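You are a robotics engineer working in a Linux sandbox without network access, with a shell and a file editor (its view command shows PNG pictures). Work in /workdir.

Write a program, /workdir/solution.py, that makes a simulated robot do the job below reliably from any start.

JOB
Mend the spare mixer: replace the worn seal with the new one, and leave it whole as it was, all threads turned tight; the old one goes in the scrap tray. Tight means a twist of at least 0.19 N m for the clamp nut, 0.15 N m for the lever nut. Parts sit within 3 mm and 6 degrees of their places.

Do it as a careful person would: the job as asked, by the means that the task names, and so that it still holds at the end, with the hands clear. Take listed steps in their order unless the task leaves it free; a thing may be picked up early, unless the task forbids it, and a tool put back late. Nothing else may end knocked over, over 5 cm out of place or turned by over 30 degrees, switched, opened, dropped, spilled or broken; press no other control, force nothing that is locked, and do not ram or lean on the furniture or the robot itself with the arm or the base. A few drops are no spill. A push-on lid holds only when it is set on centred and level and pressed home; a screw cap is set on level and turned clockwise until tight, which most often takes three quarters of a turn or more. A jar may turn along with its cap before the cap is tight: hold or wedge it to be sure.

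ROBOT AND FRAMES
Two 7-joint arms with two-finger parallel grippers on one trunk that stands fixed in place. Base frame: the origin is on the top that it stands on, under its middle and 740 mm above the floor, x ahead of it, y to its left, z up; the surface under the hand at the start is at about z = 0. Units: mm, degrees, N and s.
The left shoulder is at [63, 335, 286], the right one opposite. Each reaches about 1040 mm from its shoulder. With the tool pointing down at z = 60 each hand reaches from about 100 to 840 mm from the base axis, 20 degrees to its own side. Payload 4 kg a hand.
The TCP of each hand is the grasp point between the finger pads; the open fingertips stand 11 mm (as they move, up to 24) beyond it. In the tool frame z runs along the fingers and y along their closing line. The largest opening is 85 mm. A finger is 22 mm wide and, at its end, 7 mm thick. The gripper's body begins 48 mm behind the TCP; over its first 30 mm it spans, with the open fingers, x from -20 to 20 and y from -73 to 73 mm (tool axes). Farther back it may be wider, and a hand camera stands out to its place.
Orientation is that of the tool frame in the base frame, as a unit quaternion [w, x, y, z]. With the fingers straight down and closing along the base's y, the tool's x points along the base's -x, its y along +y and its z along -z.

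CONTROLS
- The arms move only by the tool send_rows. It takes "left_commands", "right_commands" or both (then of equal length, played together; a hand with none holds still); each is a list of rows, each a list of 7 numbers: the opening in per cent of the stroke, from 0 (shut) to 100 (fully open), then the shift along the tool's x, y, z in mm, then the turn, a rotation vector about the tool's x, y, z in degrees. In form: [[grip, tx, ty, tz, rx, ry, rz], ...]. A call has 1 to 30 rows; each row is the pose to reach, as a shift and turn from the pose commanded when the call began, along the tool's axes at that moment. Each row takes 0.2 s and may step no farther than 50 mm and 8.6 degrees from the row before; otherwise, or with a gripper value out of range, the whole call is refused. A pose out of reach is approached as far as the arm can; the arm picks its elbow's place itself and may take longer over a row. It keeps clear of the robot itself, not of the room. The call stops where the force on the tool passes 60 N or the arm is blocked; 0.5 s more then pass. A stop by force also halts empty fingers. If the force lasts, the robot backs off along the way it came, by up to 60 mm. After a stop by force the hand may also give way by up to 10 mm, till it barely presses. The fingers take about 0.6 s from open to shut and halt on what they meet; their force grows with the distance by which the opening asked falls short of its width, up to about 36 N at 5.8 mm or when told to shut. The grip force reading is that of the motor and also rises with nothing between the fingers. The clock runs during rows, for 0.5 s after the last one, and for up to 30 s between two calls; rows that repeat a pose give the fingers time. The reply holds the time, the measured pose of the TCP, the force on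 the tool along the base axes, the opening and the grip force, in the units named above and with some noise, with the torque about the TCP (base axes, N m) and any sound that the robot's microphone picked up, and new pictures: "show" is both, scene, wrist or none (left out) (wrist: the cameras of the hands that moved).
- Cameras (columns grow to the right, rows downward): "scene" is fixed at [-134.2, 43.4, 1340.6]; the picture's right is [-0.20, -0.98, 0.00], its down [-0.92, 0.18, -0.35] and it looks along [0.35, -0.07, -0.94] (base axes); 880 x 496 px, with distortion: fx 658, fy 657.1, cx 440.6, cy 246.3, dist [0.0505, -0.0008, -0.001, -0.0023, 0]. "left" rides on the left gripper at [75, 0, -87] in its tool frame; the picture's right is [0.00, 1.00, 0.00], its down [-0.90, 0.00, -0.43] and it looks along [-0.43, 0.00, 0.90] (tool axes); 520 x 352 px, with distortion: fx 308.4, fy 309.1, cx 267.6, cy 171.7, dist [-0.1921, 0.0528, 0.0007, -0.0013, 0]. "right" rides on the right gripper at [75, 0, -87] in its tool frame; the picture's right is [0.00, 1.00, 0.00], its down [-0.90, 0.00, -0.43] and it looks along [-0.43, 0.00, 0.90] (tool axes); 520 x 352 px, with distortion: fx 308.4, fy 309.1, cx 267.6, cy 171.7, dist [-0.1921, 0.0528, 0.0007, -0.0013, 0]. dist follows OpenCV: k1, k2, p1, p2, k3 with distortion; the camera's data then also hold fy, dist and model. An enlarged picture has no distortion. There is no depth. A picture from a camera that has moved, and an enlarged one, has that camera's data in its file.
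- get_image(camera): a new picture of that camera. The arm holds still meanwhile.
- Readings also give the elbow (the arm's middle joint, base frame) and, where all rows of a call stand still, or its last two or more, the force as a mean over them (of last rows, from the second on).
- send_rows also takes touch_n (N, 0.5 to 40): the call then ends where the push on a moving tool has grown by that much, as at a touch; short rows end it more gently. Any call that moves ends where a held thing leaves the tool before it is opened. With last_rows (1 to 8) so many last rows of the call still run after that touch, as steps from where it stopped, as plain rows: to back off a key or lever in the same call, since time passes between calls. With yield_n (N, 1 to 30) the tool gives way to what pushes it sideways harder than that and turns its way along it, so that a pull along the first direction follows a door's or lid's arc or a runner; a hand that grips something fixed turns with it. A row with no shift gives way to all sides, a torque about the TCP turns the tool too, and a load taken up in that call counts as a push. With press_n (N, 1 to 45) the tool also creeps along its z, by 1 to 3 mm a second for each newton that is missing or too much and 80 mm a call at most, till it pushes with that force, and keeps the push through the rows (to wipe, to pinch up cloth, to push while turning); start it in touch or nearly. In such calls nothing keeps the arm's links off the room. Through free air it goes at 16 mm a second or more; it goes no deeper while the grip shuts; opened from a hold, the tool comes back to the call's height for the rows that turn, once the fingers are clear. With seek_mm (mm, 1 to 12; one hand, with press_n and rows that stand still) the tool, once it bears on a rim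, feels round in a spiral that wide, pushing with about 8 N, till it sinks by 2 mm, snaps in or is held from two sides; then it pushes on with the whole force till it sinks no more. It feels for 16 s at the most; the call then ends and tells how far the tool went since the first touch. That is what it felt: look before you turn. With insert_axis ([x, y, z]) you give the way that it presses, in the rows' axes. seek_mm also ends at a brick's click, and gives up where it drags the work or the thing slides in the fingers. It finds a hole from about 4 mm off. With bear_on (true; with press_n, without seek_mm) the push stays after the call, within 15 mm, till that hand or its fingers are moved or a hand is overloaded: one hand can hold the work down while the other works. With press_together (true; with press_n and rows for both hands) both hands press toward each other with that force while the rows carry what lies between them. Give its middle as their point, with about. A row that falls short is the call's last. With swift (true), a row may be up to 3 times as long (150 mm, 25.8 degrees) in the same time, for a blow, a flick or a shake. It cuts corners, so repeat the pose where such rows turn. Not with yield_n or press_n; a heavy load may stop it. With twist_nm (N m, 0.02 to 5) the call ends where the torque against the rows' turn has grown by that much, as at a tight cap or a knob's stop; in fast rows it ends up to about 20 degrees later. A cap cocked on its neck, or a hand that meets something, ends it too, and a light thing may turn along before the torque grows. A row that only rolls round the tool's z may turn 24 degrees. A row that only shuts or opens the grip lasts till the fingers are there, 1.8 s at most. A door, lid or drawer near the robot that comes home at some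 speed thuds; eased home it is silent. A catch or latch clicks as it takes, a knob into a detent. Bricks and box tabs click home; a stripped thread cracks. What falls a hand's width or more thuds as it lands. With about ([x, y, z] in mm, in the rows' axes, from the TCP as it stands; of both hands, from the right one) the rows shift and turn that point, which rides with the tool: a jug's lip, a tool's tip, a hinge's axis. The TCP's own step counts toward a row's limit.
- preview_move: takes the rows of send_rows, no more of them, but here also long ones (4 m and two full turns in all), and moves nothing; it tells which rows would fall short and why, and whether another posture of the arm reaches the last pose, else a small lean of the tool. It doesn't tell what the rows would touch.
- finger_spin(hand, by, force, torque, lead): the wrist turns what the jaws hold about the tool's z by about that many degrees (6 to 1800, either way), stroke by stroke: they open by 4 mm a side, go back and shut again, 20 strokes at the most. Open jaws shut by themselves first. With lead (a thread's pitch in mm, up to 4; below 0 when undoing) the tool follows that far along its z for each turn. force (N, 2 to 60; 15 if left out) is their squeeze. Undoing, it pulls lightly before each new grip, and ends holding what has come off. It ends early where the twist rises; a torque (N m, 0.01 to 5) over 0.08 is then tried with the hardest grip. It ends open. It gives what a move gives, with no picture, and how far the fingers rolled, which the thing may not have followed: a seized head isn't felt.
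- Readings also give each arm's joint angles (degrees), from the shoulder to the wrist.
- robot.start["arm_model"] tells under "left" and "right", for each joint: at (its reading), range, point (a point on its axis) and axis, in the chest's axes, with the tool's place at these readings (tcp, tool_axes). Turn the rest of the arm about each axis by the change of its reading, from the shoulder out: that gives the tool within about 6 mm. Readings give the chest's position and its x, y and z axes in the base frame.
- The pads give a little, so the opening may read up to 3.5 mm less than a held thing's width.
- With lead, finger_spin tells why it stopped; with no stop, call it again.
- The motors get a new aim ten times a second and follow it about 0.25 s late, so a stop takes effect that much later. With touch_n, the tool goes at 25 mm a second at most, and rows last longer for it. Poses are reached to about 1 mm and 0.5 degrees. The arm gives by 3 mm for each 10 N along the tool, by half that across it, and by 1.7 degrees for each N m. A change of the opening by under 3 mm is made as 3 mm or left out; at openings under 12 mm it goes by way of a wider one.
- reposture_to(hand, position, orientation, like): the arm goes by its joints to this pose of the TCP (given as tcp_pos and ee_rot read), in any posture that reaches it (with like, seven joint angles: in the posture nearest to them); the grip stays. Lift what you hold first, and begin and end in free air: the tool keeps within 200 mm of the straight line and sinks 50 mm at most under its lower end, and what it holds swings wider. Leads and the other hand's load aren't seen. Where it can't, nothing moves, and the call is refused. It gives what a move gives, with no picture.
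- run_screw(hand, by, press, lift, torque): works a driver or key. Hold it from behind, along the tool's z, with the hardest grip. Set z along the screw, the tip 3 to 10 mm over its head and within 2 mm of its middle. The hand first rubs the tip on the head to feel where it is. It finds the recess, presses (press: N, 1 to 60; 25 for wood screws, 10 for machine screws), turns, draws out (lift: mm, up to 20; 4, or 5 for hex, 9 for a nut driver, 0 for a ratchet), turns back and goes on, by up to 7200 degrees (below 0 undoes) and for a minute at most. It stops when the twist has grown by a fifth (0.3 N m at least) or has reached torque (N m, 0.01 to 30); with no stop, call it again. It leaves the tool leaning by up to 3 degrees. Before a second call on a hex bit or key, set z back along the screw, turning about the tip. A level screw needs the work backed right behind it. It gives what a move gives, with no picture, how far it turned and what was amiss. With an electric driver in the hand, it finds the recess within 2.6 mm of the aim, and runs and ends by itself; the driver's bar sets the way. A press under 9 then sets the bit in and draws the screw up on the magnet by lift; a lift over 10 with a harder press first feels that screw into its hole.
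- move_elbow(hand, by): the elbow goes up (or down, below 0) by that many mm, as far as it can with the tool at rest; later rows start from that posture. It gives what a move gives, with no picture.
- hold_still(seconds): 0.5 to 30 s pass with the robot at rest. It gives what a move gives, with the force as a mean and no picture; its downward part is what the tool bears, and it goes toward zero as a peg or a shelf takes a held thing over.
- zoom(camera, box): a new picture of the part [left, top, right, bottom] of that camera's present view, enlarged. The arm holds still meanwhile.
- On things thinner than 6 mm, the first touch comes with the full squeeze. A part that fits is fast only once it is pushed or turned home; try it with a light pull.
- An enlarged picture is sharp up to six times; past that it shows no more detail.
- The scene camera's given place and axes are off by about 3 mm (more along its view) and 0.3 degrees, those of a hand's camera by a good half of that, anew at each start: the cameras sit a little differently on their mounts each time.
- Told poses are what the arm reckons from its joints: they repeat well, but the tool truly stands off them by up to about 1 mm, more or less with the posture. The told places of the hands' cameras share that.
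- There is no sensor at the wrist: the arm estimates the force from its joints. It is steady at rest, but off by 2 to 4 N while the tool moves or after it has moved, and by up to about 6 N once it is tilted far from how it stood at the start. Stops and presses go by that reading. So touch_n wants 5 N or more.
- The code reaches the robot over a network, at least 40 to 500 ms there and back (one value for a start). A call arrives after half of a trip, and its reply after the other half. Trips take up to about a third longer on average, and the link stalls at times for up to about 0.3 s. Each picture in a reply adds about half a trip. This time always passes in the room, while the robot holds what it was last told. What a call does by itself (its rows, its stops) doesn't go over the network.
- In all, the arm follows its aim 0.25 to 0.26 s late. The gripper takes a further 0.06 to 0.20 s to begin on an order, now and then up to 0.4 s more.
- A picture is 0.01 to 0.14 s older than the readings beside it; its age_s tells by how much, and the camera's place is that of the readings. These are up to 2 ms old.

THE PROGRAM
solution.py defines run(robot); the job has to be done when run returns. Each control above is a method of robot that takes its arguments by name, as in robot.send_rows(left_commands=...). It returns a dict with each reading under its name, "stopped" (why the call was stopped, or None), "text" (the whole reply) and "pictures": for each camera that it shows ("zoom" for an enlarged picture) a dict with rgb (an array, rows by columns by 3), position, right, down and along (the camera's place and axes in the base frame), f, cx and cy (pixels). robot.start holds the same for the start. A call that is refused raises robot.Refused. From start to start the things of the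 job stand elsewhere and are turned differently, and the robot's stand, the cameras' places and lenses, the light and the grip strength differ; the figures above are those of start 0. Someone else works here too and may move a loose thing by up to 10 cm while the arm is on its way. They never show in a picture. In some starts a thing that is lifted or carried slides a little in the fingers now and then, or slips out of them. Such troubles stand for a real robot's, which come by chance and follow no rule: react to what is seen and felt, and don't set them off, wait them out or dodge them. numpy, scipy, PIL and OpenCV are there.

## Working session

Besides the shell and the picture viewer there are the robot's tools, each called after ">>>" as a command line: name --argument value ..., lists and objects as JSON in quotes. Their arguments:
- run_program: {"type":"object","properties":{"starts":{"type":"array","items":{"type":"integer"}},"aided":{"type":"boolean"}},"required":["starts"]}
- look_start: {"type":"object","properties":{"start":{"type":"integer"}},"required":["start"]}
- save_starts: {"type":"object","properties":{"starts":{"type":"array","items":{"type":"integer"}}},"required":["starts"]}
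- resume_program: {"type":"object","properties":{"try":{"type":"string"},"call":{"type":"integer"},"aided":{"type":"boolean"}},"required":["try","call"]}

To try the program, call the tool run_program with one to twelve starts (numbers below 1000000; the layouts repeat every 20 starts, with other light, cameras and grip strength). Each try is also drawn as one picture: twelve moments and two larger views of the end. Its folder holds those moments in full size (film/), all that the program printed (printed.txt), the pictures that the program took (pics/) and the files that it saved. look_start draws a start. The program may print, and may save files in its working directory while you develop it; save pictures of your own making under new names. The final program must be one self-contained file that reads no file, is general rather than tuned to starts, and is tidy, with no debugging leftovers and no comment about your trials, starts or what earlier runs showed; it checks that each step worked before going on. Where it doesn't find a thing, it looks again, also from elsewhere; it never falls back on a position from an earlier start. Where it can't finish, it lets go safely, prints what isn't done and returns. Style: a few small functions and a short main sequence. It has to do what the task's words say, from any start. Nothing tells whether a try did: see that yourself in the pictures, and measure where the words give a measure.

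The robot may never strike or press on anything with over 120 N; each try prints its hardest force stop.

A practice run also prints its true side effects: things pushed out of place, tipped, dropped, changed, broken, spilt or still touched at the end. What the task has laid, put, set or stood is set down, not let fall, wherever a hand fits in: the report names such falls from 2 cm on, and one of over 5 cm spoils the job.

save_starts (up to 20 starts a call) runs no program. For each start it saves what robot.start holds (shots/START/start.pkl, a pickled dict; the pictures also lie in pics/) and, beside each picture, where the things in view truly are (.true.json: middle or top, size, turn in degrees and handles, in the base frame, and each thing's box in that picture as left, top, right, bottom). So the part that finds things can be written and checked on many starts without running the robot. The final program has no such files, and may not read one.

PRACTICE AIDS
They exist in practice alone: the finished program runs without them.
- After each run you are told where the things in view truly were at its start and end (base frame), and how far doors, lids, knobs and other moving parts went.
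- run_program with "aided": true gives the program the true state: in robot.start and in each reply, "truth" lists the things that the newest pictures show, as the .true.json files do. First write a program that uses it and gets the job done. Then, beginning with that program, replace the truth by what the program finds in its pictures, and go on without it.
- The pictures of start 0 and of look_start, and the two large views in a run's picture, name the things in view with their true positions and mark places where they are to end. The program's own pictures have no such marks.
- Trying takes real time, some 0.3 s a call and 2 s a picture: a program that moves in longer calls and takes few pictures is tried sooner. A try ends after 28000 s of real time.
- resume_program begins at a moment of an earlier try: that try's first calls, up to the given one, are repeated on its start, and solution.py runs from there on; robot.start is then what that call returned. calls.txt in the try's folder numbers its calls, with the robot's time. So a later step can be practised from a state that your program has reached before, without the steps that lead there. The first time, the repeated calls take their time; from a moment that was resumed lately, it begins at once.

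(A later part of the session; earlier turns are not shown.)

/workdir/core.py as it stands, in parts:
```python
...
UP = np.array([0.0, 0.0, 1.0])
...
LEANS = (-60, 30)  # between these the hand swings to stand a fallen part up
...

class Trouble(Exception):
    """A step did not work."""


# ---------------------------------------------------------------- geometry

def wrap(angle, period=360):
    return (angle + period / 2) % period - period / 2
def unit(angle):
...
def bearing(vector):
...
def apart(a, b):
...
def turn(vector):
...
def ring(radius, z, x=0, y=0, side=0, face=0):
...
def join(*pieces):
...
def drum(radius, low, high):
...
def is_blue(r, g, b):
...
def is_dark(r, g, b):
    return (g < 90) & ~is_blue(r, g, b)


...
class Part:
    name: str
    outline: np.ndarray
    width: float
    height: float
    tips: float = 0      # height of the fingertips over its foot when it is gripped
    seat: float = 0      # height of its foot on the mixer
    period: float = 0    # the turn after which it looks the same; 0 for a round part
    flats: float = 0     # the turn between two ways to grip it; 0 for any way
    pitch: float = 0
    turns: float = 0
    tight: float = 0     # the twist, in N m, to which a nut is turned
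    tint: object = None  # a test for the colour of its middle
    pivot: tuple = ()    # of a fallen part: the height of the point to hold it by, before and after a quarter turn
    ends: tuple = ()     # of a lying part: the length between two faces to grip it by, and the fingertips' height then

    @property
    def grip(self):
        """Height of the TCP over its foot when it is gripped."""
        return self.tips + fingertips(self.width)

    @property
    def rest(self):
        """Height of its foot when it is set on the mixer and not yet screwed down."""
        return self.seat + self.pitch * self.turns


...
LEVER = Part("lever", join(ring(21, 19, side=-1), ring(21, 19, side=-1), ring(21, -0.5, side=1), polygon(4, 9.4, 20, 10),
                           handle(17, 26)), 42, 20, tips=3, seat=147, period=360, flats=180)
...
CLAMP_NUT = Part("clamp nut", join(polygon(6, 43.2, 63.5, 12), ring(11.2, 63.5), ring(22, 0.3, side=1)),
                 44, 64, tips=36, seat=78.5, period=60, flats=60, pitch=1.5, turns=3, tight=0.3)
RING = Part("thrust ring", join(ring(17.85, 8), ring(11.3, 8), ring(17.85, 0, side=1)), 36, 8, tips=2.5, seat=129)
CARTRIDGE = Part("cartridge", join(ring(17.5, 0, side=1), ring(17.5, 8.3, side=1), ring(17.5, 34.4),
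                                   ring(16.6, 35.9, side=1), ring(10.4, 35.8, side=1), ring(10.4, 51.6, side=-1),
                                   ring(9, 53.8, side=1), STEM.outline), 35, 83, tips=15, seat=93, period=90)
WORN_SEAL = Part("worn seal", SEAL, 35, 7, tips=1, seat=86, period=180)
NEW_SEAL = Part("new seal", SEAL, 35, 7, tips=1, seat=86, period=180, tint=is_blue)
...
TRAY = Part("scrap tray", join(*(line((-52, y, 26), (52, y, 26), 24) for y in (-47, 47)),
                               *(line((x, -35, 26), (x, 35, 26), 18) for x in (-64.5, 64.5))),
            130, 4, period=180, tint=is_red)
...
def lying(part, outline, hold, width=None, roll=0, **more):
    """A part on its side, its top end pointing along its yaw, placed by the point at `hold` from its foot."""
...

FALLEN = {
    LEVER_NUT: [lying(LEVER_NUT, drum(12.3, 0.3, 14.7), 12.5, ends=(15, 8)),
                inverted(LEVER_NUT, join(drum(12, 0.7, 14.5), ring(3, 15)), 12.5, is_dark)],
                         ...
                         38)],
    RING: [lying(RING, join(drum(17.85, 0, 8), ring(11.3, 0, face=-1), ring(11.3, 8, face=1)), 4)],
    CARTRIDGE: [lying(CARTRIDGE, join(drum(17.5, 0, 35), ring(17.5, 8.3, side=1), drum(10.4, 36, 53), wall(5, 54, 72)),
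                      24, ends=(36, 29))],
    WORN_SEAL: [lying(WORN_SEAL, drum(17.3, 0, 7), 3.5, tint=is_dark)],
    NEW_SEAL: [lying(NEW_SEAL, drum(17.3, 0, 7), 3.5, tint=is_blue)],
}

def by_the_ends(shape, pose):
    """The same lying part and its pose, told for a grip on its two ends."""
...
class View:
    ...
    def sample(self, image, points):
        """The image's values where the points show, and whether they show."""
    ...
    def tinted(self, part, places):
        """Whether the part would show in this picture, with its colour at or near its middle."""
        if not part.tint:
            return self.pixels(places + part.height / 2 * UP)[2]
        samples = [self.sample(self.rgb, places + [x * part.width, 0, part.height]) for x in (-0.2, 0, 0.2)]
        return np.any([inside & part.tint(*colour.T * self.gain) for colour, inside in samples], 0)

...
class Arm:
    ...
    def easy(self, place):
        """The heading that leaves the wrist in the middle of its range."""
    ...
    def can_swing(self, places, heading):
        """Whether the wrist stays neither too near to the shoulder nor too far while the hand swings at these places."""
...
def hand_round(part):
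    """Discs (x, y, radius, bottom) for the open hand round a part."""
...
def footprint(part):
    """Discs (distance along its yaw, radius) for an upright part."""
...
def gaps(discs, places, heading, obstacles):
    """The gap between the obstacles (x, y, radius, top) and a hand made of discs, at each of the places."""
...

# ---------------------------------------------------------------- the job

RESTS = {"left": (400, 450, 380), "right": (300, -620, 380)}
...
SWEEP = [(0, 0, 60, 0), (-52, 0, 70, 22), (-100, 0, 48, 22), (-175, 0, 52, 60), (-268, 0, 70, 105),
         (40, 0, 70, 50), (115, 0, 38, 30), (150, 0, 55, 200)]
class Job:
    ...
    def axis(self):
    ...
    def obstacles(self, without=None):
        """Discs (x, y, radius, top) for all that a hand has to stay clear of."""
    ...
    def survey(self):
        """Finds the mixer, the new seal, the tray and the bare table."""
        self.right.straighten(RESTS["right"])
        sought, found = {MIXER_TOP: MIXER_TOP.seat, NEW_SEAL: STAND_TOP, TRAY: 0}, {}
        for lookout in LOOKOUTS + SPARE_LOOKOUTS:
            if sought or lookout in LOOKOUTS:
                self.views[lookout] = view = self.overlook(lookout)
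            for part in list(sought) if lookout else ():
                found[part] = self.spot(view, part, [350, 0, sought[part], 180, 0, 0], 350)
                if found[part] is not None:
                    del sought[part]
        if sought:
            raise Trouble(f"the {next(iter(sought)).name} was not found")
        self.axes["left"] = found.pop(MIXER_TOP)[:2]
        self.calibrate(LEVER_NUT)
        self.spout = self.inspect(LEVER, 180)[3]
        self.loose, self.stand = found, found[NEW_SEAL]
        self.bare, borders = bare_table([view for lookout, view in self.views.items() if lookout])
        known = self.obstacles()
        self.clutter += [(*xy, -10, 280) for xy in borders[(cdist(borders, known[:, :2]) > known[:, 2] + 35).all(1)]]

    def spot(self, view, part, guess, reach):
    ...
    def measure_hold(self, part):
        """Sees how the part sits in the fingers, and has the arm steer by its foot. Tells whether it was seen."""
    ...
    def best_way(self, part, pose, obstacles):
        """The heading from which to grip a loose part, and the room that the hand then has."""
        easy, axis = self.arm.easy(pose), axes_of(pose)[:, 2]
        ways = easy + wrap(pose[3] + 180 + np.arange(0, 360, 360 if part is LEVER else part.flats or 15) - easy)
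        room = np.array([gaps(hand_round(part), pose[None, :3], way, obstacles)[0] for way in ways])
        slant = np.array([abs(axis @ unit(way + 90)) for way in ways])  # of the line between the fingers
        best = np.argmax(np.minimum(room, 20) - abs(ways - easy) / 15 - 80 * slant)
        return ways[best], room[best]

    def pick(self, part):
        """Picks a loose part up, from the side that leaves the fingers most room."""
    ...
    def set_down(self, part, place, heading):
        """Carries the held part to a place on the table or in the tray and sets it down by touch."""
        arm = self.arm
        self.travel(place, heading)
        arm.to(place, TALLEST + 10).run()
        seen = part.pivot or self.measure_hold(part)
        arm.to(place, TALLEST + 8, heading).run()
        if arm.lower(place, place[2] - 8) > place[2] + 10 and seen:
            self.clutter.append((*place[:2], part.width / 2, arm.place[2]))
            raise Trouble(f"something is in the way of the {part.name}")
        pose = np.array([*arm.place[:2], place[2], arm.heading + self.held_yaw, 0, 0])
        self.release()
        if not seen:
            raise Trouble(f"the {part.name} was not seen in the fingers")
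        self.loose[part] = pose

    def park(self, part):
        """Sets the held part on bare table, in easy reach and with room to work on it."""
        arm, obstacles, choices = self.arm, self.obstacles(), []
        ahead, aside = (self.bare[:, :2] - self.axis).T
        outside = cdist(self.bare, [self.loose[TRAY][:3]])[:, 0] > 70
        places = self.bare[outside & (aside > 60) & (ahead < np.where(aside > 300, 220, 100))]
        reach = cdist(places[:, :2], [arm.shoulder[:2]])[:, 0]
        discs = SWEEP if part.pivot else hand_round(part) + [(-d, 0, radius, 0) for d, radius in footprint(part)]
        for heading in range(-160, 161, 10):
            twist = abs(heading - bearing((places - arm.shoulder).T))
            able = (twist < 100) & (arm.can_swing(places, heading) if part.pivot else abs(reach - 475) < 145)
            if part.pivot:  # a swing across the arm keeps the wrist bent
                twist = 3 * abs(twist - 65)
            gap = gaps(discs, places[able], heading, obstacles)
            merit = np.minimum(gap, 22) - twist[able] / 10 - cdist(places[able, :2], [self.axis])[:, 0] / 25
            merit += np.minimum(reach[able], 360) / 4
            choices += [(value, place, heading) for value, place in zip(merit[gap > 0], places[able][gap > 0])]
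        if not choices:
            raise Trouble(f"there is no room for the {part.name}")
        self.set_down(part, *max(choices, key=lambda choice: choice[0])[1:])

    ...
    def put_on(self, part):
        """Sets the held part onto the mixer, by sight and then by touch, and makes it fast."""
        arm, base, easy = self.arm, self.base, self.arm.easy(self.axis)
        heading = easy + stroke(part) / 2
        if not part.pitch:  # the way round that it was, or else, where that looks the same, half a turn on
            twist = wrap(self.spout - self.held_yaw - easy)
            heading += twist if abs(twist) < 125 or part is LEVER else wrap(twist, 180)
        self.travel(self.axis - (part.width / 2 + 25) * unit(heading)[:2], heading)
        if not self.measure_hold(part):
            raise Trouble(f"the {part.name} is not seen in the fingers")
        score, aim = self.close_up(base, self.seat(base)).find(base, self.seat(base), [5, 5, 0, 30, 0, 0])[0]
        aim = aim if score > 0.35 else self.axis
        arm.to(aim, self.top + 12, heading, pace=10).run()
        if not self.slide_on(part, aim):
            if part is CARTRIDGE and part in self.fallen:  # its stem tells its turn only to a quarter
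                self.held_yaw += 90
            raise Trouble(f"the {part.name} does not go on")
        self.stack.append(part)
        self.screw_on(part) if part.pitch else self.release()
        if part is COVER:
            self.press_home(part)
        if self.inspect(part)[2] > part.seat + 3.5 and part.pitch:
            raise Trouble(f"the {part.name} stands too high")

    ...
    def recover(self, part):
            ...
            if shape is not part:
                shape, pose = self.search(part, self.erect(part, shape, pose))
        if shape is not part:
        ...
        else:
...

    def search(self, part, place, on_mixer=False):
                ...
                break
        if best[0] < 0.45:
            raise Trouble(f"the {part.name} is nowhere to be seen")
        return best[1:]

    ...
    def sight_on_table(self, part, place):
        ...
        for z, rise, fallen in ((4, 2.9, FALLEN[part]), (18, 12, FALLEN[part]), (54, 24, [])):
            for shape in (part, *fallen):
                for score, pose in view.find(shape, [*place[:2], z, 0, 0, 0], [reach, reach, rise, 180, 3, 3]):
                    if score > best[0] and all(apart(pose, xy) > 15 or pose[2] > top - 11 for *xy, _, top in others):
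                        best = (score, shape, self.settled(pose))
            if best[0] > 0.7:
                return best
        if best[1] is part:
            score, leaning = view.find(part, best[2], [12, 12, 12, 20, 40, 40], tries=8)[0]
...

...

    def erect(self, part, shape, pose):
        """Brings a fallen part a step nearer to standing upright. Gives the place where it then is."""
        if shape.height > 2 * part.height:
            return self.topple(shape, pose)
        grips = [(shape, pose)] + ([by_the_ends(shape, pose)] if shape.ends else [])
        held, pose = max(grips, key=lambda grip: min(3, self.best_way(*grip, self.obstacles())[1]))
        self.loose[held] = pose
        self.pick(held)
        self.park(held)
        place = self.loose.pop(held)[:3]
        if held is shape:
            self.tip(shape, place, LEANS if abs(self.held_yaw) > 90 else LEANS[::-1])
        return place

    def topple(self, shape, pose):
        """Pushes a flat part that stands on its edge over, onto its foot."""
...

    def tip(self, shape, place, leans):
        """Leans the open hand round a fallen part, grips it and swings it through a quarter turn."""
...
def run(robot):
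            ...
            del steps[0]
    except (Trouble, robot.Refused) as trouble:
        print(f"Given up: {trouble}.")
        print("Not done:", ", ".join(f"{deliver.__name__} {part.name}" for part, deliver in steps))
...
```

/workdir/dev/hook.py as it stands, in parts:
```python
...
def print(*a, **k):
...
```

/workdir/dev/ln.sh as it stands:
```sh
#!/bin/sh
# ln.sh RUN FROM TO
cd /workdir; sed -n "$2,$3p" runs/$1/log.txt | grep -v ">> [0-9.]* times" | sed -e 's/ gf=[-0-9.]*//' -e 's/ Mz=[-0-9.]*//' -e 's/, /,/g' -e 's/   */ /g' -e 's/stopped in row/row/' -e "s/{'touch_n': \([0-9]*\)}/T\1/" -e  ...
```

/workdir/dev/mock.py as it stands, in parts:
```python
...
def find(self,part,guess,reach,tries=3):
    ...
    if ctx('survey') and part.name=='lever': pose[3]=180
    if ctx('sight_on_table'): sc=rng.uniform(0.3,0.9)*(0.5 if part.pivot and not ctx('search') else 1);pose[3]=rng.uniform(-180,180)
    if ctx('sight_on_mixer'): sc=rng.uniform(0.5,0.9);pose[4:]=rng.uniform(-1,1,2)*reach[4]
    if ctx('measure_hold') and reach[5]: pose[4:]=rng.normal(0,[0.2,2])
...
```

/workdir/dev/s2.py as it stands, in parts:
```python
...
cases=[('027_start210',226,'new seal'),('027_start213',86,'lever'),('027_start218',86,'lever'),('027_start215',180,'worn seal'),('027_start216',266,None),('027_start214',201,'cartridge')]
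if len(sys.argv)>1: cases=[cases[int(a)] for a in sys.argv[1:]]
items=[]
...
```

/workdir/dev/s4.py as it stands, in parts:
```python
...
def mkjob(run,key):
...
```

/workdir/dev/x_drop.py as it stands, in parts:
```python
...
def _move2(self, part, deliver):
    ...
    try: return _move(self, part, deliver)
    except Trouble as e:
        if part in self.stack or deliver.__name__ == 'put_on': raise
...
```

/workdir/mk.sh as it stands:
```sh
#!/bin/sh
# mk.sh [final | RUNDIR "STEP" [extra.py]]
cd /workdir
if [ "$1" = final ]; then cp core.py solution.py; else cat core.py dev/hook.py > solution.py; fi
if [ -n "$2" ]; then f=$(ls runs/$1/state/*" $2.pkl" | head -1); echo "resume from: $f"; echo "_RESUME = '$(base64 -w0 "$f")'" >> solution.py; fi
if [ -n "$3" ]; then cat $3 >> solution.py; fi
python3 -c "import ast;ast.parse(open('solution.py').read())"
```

```bash
cd /workdir && python3 - <<'E'
s=open('core.py').read()
def rep(a,b,n=1):
    global s
    assert s.count(a)==n,(s.count(a),a)
    s=s.replace(a,b)
rep('''class Trouble(Exception):
    """A step did not work."""
''','''class Trouble(Exception):
    """A step did not work, and may be tried anew."""


class Lost(Exception):
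    """A thing cannot be found from anywhere."""
''')
rep("    return (g < 90) & ~is_blue(r, g, b)\n","    return (r < 105) & (g < 90) & ~is_blue(r, g, b)\n")
rep('''    ends: tuple = ()     # of a lying part: the length between two faces to grip it by, and the fingertips' height then
''','''    ends: tuple = ()     # of a lying part: the length between two faces to grip it by, and the fingertips' height then
    slant: float = 0     # of a flat part on its edge: how far to slant it so that it tips over when it is let go
''')
rep('''FALLEN = {
''','''def on_edge(part, tint, *more):
    """A flat part that stands upright or leans back from its yaw, placed by a point clear of what it leans on."""
    outline = join(drum(part.width / 2 - 0.15, 0, part.height), *more)
    outline[0] -= part.height / 2 * UP
    for lean, clear in ((90, 0), (72, 7), (54, 7)):
        middle = unit(lean)[:2] @ [part.height, part.width] / 2
        leaning = outline @ turn([0, -lean, 0])
        leaning[0] += [-clear, 0, middle]
        yield Part(part.name, leaning, part.width, 2 * middle, tips=middle - 4, period=360, flats=180, tint=tint,
                   pivot=(middle, 0), slant=30)


FALLEN = {
''')
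rep('''    RING: [lying(RING, join(drum(17.85, 0, 8), ring(11.3, 0, face=-1), ring(11.3, 8, face=1)), 4)],
''','''    RING: [*on_edge(RING, is_dark, ring(11.3, 8, face=1))],
''')
rep('''    WORN_SEAL: [lying(WORN_SEAL, drum(17.3, 0, 7), 3.5, tint=is_dark)],
    NEW_SEAL: [lying(NEW_SEAL, drum(17.3, 0, 7), 3.5, tint=is_blue)],
''','''    WORN_SEAL: [*on_edge(WORN_SEAL, is_dark)],
    NEW_SEAL: [*on_edge(NEW_SEAL, is_blue)],
''')
rep('''        samples = [self.sample(self.rgb, places + [x * part.width, 0, part.height]) for x in (-0.2, 0, 0.2)]
''','''        near = (-0.2 * part.width, 0, 0.2 * part.width)
        samples = [self.sample(self.rgb, places + [x, y, part.height]) for x in near for y in near]
''')
rep('''# ---------------------------------------------------------------- the job
''','''def worth(gap):
    """How good a gap is: more is better up to a point, and none at all is much worse."""
    return np.minimum(gap, 22) + 4 * np.minimum(gap - 3, 0)


# ---------------------------------------------------------------- the job
''')
rep('''            raise Trouble(f"the {next(iter(sought)).name} was not found")''','''            raise Lost(f"the {next(iter(sought)).name} was not found")''')
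rep('''        self.clutter += [(*xy, -10, 280) for xy in borders[(cdist(borders, known[:, :2]) > known[:, 2] + 35).all(1)]]
''','''        borders = borders[(cdist(borders, known[:, :2]) > known[:, 2] + 35).all(1)]
        self.clutter += [(x, y, -10, 280 if x > self.axis[0] + 120 else 150) for x, y in borders]
''')
rep('''        ways = easy + wrap(pose[3] + 180 + np.arange(0, 360, 360 if part is LEVER else part.flats or 15) - easy)
''','''        turns = np.arange(0, 360, 12 if part is LEVER else part.flats or 15)
        turns = turns[abs(wrap(turns, 180)) < 25] if part is LEVER else turns  # the fingers have to miss its handle
        ways = easy + wrap(pose[3] + 180 + turns - easy)
''')
rep('''        best = np.argmax(np.minimum(room, 20) - abs(ways - easy) / 15 - 80 * slant)
''','''        best = np.argmax(worth(room) - abs(ways - easy) / 15 - 80 * slant - 30 * (part is LEVER) * (turns > 0))
''')
rep('''        seen = part.pivot or self.measure_hold(part)
''','''        seen = part.pivot or self.measure_hold(part)
        if part.slant:
            arm.lean(0, -part.slant * unit(self.held_yaw)[0])
''')
old=s[s.index('        ahead, aside = (self.bare[:, :2] - self.axis).T\n'):s.index('        if not choices:')]
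rep(old,'''        ahead, aside = (self.bare[:, :2] - self.axis).T
        outside = (cdist(self.bare, [self.loose[TRAY][:3]])[:, 0] > 70) & (self.bare[:, 0] > 150)
        places = self.bare[outside & (aside > 60) & (ahead < np.where(aside > 300, 220, 100))]
        reach = cdist(places[:, :2], [arm.shoulder[:2]])[:, 0]
        own = [(*(d * unit(self.held_yaw))[:2], radius, 0) for d, radius in footprint(part)]
        for heading in range(-160, 161, 10):
            twist = abs(heading - bearing((places - arm.shoulder).T))
            able = (twist < 100) & (arm.can_swing(places, heading) if part.pivot else abs(reach - 475) < 145)
            if part.pivot:  # a swing across the arm keeps the wrist bent
                twist = 3 * abs(twist - 65)
            gap = gaps(SWEEP if part.pivot else hand_round(part) + own, places[able], heading, obstacles)
            merit = worth(gap) - twist[able] / 10 - cdist(places[able, :2], [self.axis])[:, 0] / 25
            merit += np.minimum(reach[able], 360) / 4
            choices += [(value, place, heading) for value, place in zip(merit[gap > -15], places[able][gap > -15])]
''')
rep('''            twist = wrap(self.spout - self.held_yaw - easy)
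''','''            drag = 1.5 * (part is LEVER)  # its nut drags the lever clockwise
            twist = wrap(self.spout + drag - self.held_yaw - easy)
''')
rep('''        if best[0] < 0.45:
            raise Trouble(f"the {part.name} is nowhere to be seen")''','''        if best[0] < 0.48:
            raise Lost(f"the {part.name} is nowhere to be seen")''')
rep('''            for shape in (part, *fallen):
                for score''','''            for shape in (part, *fallen) if best[0] < 0.62 else ():
                for score''')
rep('''            if best[0] > 0.7:
                return best
''','')
old=s[s.index('        if shape.height > 2 * part.height:\n'):s.index('    def tip(self')]
rep(old,'''        grips = [(shape, pose)] + ([by_the_ends(shape, pose)] if shape.ends else [])
        held, pose = max(grips, key=lambda grip: min(3, self.best_way(*grip, self.obstacles())[1]))
        self.loose[held] = pose
        self.pick(held)
        self.park(held)
        place = self.loose.pop(held)[:3]
        if held is shape and not shape.slant:
            self.tip(shape, place, LEANS if abs(self.held_yaw) > 90 else LEANS[::-1])
        return place

''')
rep("    def erect(self, part, shape, pose):","    def erect(self, shape, pose):")
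rep("self.erect(part, shape, pose)","self.erect(shape, pose)")
rep('''    except (Trouble, robot.Refused) as trouble:
        print(f"Given''','''    except (Trouble, Lost, robot.Refused) as trouble:
        print(f"Given''')
open('core.py','w').write(s)
E
sed -i 's/    except Trouble as e:/    except (Trouble, Lost) as e:/' dev/x_drop.py
cd dev && sed -i "s/^if len(sys.argv)>1: cases/cases+=[('028_start222',152,0),('028_start222',180,0),('028_start222',144,0),('028_start220',90,0),('028_start227',255,0)]\nif len(sys.argv)>1: cases/" s2.py && python3 s2.py 0 4 6 7 8 10
```

```text
027_start210 new seal 0.64 3 [ 277.  -176.     0.  -131.4    0.     0. ] true [ 282.  -172.     8.5  203.   155. ] 3.4
     (0, 4, 0.59, [282.0, -169.0, 7.0, 21.0, 3.0, 3.0])
     (1, 4, 0.36, [283.0, -170.0, 1.0, -138.0, -3.0, 3.0])
     (2, 4, 0.45, [277.0, -177.0, 1.0, -129.0, -3.0, 1.0])
     (3, 4, 0.64, [277.0, -176.0, 1.0, -131.0, -3.0, 3.0])
027_start216 new seal 0.78 1 [ 125.6 -187.     0.   -39.1    0.     0. ] true [ 125.  -187.    13.5  141.    90. ] 2.2
     (0, 4, 0.21, [129.0, -187.0, 1.0, -53.0, -3.0, -3.0])
     (1, 4, 0.78, [126.0, -187.0, 1.0, -39.0, -2.0, -1.0])
     (2, 4, 0.55, [130.0, -189.0, 1.0, -38.0, 0.0, -2.0])
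     (3, 4, 0.43, [131.0, -191.0, 2.0, -38.0, 2.0, 2.0])
028_start222 thrust ring 0.72 3 [478.4 189.1   0.  179.    0.    0. ] true [485. 189.  13. 269.  59.] 3.7
     (0, 4, 0.24, [440.0, 180.0, 7.0, 0.0, 3.0, -3.0])
     (1, 4, 0.52, [445.0, 197.0, 6.0, 22.0, -2.0, 2.0])
     (2, 4, 0.53, [478.0, 187.0, 1.0, -179.0, -2.0, 3.0])
     (3, 4, 0.72, [478.0, 189.0, 1.0, 179.0, 2.0, -3.0])
028_start222 thrust ring 0.63 2 [ 416.1  257.9    0.  -158.2    0.     0. ] true [485. 189.  13. 269.  59.] 4.0
     (0, 4, 0.38, [462.0, 331.0, 7.0, -0.0, 0.0, -3.0])
     (1, 4, 0.55, [426.0, 256.0, 2.0, 22.0, 1.0, 3.0])
     (2, 4, 0.63, [416.0, 258.0, 4.0, -158.0, 2.0, -1.0])
     (3, 4, 0.35, [460.0, 330.0, 5.0, -85.0, 2.0, 2.0])
028_start222 thrust ring 0.78 3 [ 478.3  187.7    0.  -179.5    0.     0. ] true [485. 189.  13. 269.  59.] 4.4
     (0, 4, 0.31, [438.0, 178.0, 7.0, 0.0, 3.0, -3.0])
     (1, 4, 0.5, [484.0, 188.0, 2.0, -2.0, 1.0, 2.0])
     (2, 4, 0.58, [478.0, 187.0, 1.0, -179.0, -2.0, 3.0])
     (3, 4, 0.78, [478.0, 188.0, 1.0, -180.0, -1.0, -3.0])
028_start227 worn seal 0.85 0 [461.6 122.3   0.   46.9   0.    0. ] true [462.  121.    4.5 228.    0. ] 9.1
     (0, 4, 0.85, [462.0, 122.0, 6.0, 47.0, 1.0, -0.0])
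     (1, 4, 0.5, [465.0, 123.0, 3.0, -106.0, -2.0, -2.0])
     (2, 4, 0.46, [459.0, 114.0, 1.0, -121.0, -3.0, 2.0])
     (3, 4, 0.52, [462.0, 115.0, 2.0, -107.0, -1.0, 2.0])
     (0, np.float64(0.0), 0.85, [462.0, 122.0, 6.0, 47.0, 1.0, -0.0])
```

```bash
cd /workdir && python3 - <<'E'
s=open('core.py').read()
def rep(a,b,n=1):
    global s
    assert s.count(a)==n,(s.count(a),a)
    s=s.replace(a,b)
rep('''[reach, reach, rise, 180, 3, 3]):
''','''[reach, reach, rise, 180, 3, 3]):
                    score -= 0.09 * bool(shape.slant)  # so thin a shape also fits along any straight edge
''')
open('core.py','w').write(s)
E
cd dev && python3 s2.py 0 4 6 7 8 | grep -v "^   "; cat > s6.py <<'E'
from s4 import *
for run,key,part in(('028_start221','recover cartridge',CARTRIDGE),('028_start223','recover clamp nut',CLAMP_NUT),('028_start224','recover cartridge',CARTRIDGE),('028_start227','recover cartridge',CARTRIDGE),('028_start228','recover new seal',NEW_SEAL)):
    job=mkjob(run,key);job.clutter=[(x,y,r,t if r>0 or x>job.axis[0]+120 else 150) for x,y,r,t in job.clutter]
    def sd(part,place,h): print(run,place,h,gaps(SWEEP,place[None],h,job.obstacles()),round(apart(place,job.arm.shoulder)),round(h-job.arm.easy(place)))
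    job.set_down=sd;job.held_yaw=180;job.park(FALLEN[part][0])
job=mkjob('028_start220','recover lever');pose=np.array([203,-64,0,47,0,0.]);print(job.best_way(LEVER,pose,job.obstacles()))
for t in (0,12,24,-12,-24,180,192,204,168,156): print(t,gaps(hand_round(LEVER),pose[None,:3],227+t,job.obstacles()))
E
python3 s6.py
```

```text
027_start210 new seal 0.88 0 [ 280.5 -170.5   11.6   21.2  -10.5   25.1] true [ 282.  -172.     8.5  203.   155. ] 20.0
027_start216 new seal 0.69 1 [ 125.6 -187.     0.   -39.2    0.     0. ] true [ 125.  -187.    13.5  141.    90. ] 3.1
028_start222 thrust ring 0.63 3 [478.4 189.1   0.  179.    0.    0. ] true [485. 189.  13. 269.  59.] 5.4
028_start222 thrust ring 0.51 2 [ 415.3  262.1    0.  -157.1    0.     0. ] true [485. 189.  13. 269.  59.] 15.6
028_start222 thrust ring 0.69 3 [ 478.3  187.8    0.  -178.9    0.     0. ] true [485. 189.  13. 269.  59.] 3.3
028_start221 [310. 440.   0.] 80 [18.1] 271 57
028_start223 [340. 380.   0.] 80 [2.1] 281 71
028_start224 [330. 340.   0.] 80 [0.6] 266 79
028_start227 [590. 300.   0.] 60 [3.8] 528 64
028_start228 [330. 390.   0.] 80 [-12.9] 273 68
(np.float64(-157.0), np.float64(-35.06110955474094))
0 [-46.]
12 [-46.2]
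24 [-42.4]
-12 [-42.]
-24 [-35.1]
180 [-46.]
192 [-46.2]
204 [-42.4]
168 [-42.]
156 [-35.1]
```

```bash
cd /workdir && sed -i "s/sc=rng.uniform(0.5,0.9);pose\[4:\]/sc=rng.uniform(0.2,0.65);pose[4:]/; s/sc=rng.uniform(0.3,0.9)\*(0.5 if part.pivot and not ctx('search') else 1)/sc=rng.uniform(0.3,0.75 if part.pivot else 0.85)/" dev/mock.py && ./mk.sh "" "" dev/x_drop.py && cd dev && for s in 1 2 3 4 5 6 7 8; do python3 mock.py $s; grep -E "^SAY|FAILED|Error|^== (erect|topple|tip)" /tmp/mock/log.txt | grep -v "slipped" | cut -c1-100 | sed 's/ t=.*//' | uniq | head -8 | tr '\n' ';'; grep ^END /tmp/mock/log.txt | cut -c1-12; done
```

```text
END 654.2 {'
== erect lever;== tip lever;== erect lever;== tip lever;== erect cartridge;== tip cartridge;== erect cartridge;== tip cartridge;END 960.8 {'
== erect lever nut;== tip lever nut;== erect clamp nut;== tip clamp nut;== erect clamp nut;== tip clamp nut;END 880.8 {'
== erect lever;== tip lever;== erect lever;== tip lever;END 811.0 {'
END 623.8 {'
== erect clamp nut;== tip clamp nut;== erect clamp nut;== tip clamp nut;END 781.4 {'
== erect cover;== tip cover;== erect cover;== tip cover;END 786.2 {'
END 626.2 {'
```

```bash
cd /workdir && W=160 J=1 dev/ln.sh 028_start227 225 300 | grep -vE "travel l|\[0\.[0-4]|reach_down" | cut -c1-160; grep -n "== move lever nut put_on" runs/028_start227/log.txt; W=120 dev/ln.sh 028_start227 664 720 | grep -E "==|SAY|\[0\.[5-9]" | head -12
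```

```text
== erect cartridge cartridge call=168
== pick cartridge call=168
 FIND 170 spot cartridge/0 [0.69,0.69,0.69] [511. 118.7 0. -2.8 0. 0. ] err=[ 0. 24.7 23.5] 90.2 tilt=90.0 5.7s
 FIND 171 spot cartridge/0 [0.68,0.67,0.66] [510.8 118.8 0. -2.7 0. 0. ] err=[-0.2 24.8 23.5] 90.3 tilt=90.0 1.8s
[173] pick l p=[510.4,118.9,118.1] F=[-0.5,-0.7,-0.4] w=50.5 j=[40,37,24,92,-18,53,-7] 
 FIND 175 pick cartridge/0 [0.73,0.72,0.72] [510.8 117.7 0. -2.7 0. 0. ] err=[-0.2 23.7 23.5] 90.3 tilt=90.0 0.8s
[179] close_on l p=[510.8,117.1,52.1] F=[-0.7,1.3,1.1] w=35.6 j=[39,44,22,95,-22,44,-4] 
== park cartridge call=179
[181] set_down l p=[590.2,299.6,144.6] F=[-1.0,-1.2,-0.6] w=35.3 j=[26,43,42,83,-30,65,-38] 
[182] set_down l p=[590.1,299.6,143.1] F=[-0.9,-1.1,-0.3] w=35.3 j=[26,43,42,83,-30,65,-39] 
[183] set_down l T7 p=[590.2,300.7,53.3] F=[-0.3,-0.5,1.6] w=35.3 j=[24,50,37,88,-35,53,-35] STOP row 20 touch
[185] release l p=[590.0,299.9,53.3] F=[-0.3,0.2,0.1] w=49.3 j=[24,50,37,88,-35,53,-35] 
== sight_on_table cartridge call=185
 FIND 189 sight_on_table cartridge/1 [0.8,0.79,0.79] [596.7 301.1 2.9 -29.9 1.5 -0.4] err=[-15.3 9.1 26.4] 0.1 tilt=90.0 15.7s
== erect cartridge cartridge call=189
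== pick cartridge call=189
 FIND 191 spot cartridge/1 [0.7,0.7,0.7] [596.1 300.9 0. -29.8 0. 0. ] err=[-15.9 8.9 23.5] 0.2 tilt=90.0 3.7s
 FIND 192 spot cartridge/1 [0.68,0.68,0.68] [595.2 301.1 0. -29.8 0. 0. ] err=[-16.8 9.1 23.5] 0.2 tilt=90.0 2.6s
[194] pick l p=[595.9,300.5,75.3] F=[-0.2,-1.5,0.7] w=49.3 j=[6,44,5,85,-4,50,30] 
 FIND 195 pick cartridge/1 [0.58,0.57,0.56] [595.1 301.2 0. -29.9 0. 0. ] err=[-16.9 9.2 23.5] 0.1 tilt=90.0 2.1s
[199] close_on l p=[595.6,301.4,30.9] F=[-0.3,-0.5,1.0] w=34.7 j=[5,48,4,86,-5,44,30] 
== park cartridge call=199
== tip cartridge call=205
[206] tip l p=[592.9,305.3,29.6] F=[-0.5,0.5,-1.9] w=48.4 j=[11,69,49,67,-61,93,-18] 
[207] close_on l p=[593.0,305.2,30.0] F=[-0.2,0.4,-1.5] w=34.4 j=[10,69,49,66,-61,94,-18] 
[209] tip l p=[583.3,287.8,36.2] F=[-0.5,-1.0,-0.4] w=34.4 j=[77,98,84,100,-50,42,-59] 
[210] tip l T12 p=[584.3,289.0,29.4] F=[-0.9,-1.1,4.4] w=34.4 j=[77,99,83,100,-51,42,-59] 
[211] release l p=[584.3,289.1,29.3] F=[-0.2,-1.1,0.0] w=48.7 j=[76,98,83,100,-51,42,-59] 
== sight_on_table cartridge call=211
 FIND 216 sight_on_table cartridge [0.73,0.73,0.73] [590.4 300.7 4.2 -38.7 0.2 0.1] err=[-0.6 0.7 3.7] 1.3 tilt=0.0 3.0s
== pick cartridge call=216
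 FIND 218 spot cartridge [0.53,0.53,0.52] [589.5 301.1 0. -37.2 0. 0. ] err=[-1.5 1.1 -0.5] 2.8 tilt=0.0 3.8s
 FIND 219 spot cartridge [0.67,0.67,0.66] [589.3 300.8 0. -36.5 0. 0. ] err=[-1.7 0.8 -0.5] 3.5 tilt=0.0 1.6s
 FIND 222 pick cartridge [0.63,0.23,0.22] [589.3 300.7 0. -35.8 0. 0. ] err=[-1.7 0.7 -0.5] 4.2 tilt=0.0 0.6s
[226] close_on l p=[589.4,300.0,38.7] F=[-1.5,-1.3,0.3] w=34.7 j=[24,51,38,89,-37,52,32] 
== park cartridge call=226
646:== move lever nut put_on t=1204.6 call=467
SAY lever nut: it slipped out of the fingers
== back_off lever nut call=478
== recover lever nut call=480
== sight_on_mixer lever nut call=480
 FIND 484 sight_on_mixer lever nut [0.54,0.54,0.53] [ 379.3 -119.6 166.5 -0. -27.7 29.4] err=[ 16.3 -97.6 166. ] 0.0 til
== sight_on_table lever nut call=484
[485] travel l p=[362.6,-66.3,226.5] F=[0.9,-1.4,-0.9] w=84.9 
 FIND 488 sight_on_table lever nut [0.91,0.91,0.91] [363.4 -21.9 1.1 0. -2.7 -2.3] err=[0.4 0.1 0.6] 0.0 tilt=0.0 0.5s
== pick lever nut call=488
 FIND 490 spot lever nut [0.89,0.89,0.89] [363. -21. 0. 0. 0. 0.] err=[ 0. 1. -0.5] 0.0 tilt=0.0 0.8s
 FIND 491 spot lever nut [0.87,0.87,0.87] [362.9 -20.9 0. 0. 0. 0. ] err=[-0.1 1.1 -0.5] 0.0 tilt=0.0 0.2s
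 FIND 494 pick lever nut [0.89,0.89,0.89] [362.4 -20.9 0. 0. 0. 0. ] err=[-0.6 1.1 -0.5] 0.0 tilt=0.0 0.2s
```

```bash
cd /workdir && sed -i "s/^_CHANCE = .*/_CHANCE = {'lever nut': .2, 'lever': .25, 'cover': .25, 'clamp nut': .22, 'thrust ring': .3, 'cartridge': .35, 'worn seal': .3, 'new seal': .4}; _LIMIT = 2000/" dev/x_drop.py && ./mk.sh "" "" dev/x_drop.py && cp core.py dev/core_029.py
```

```text
(no output)
```

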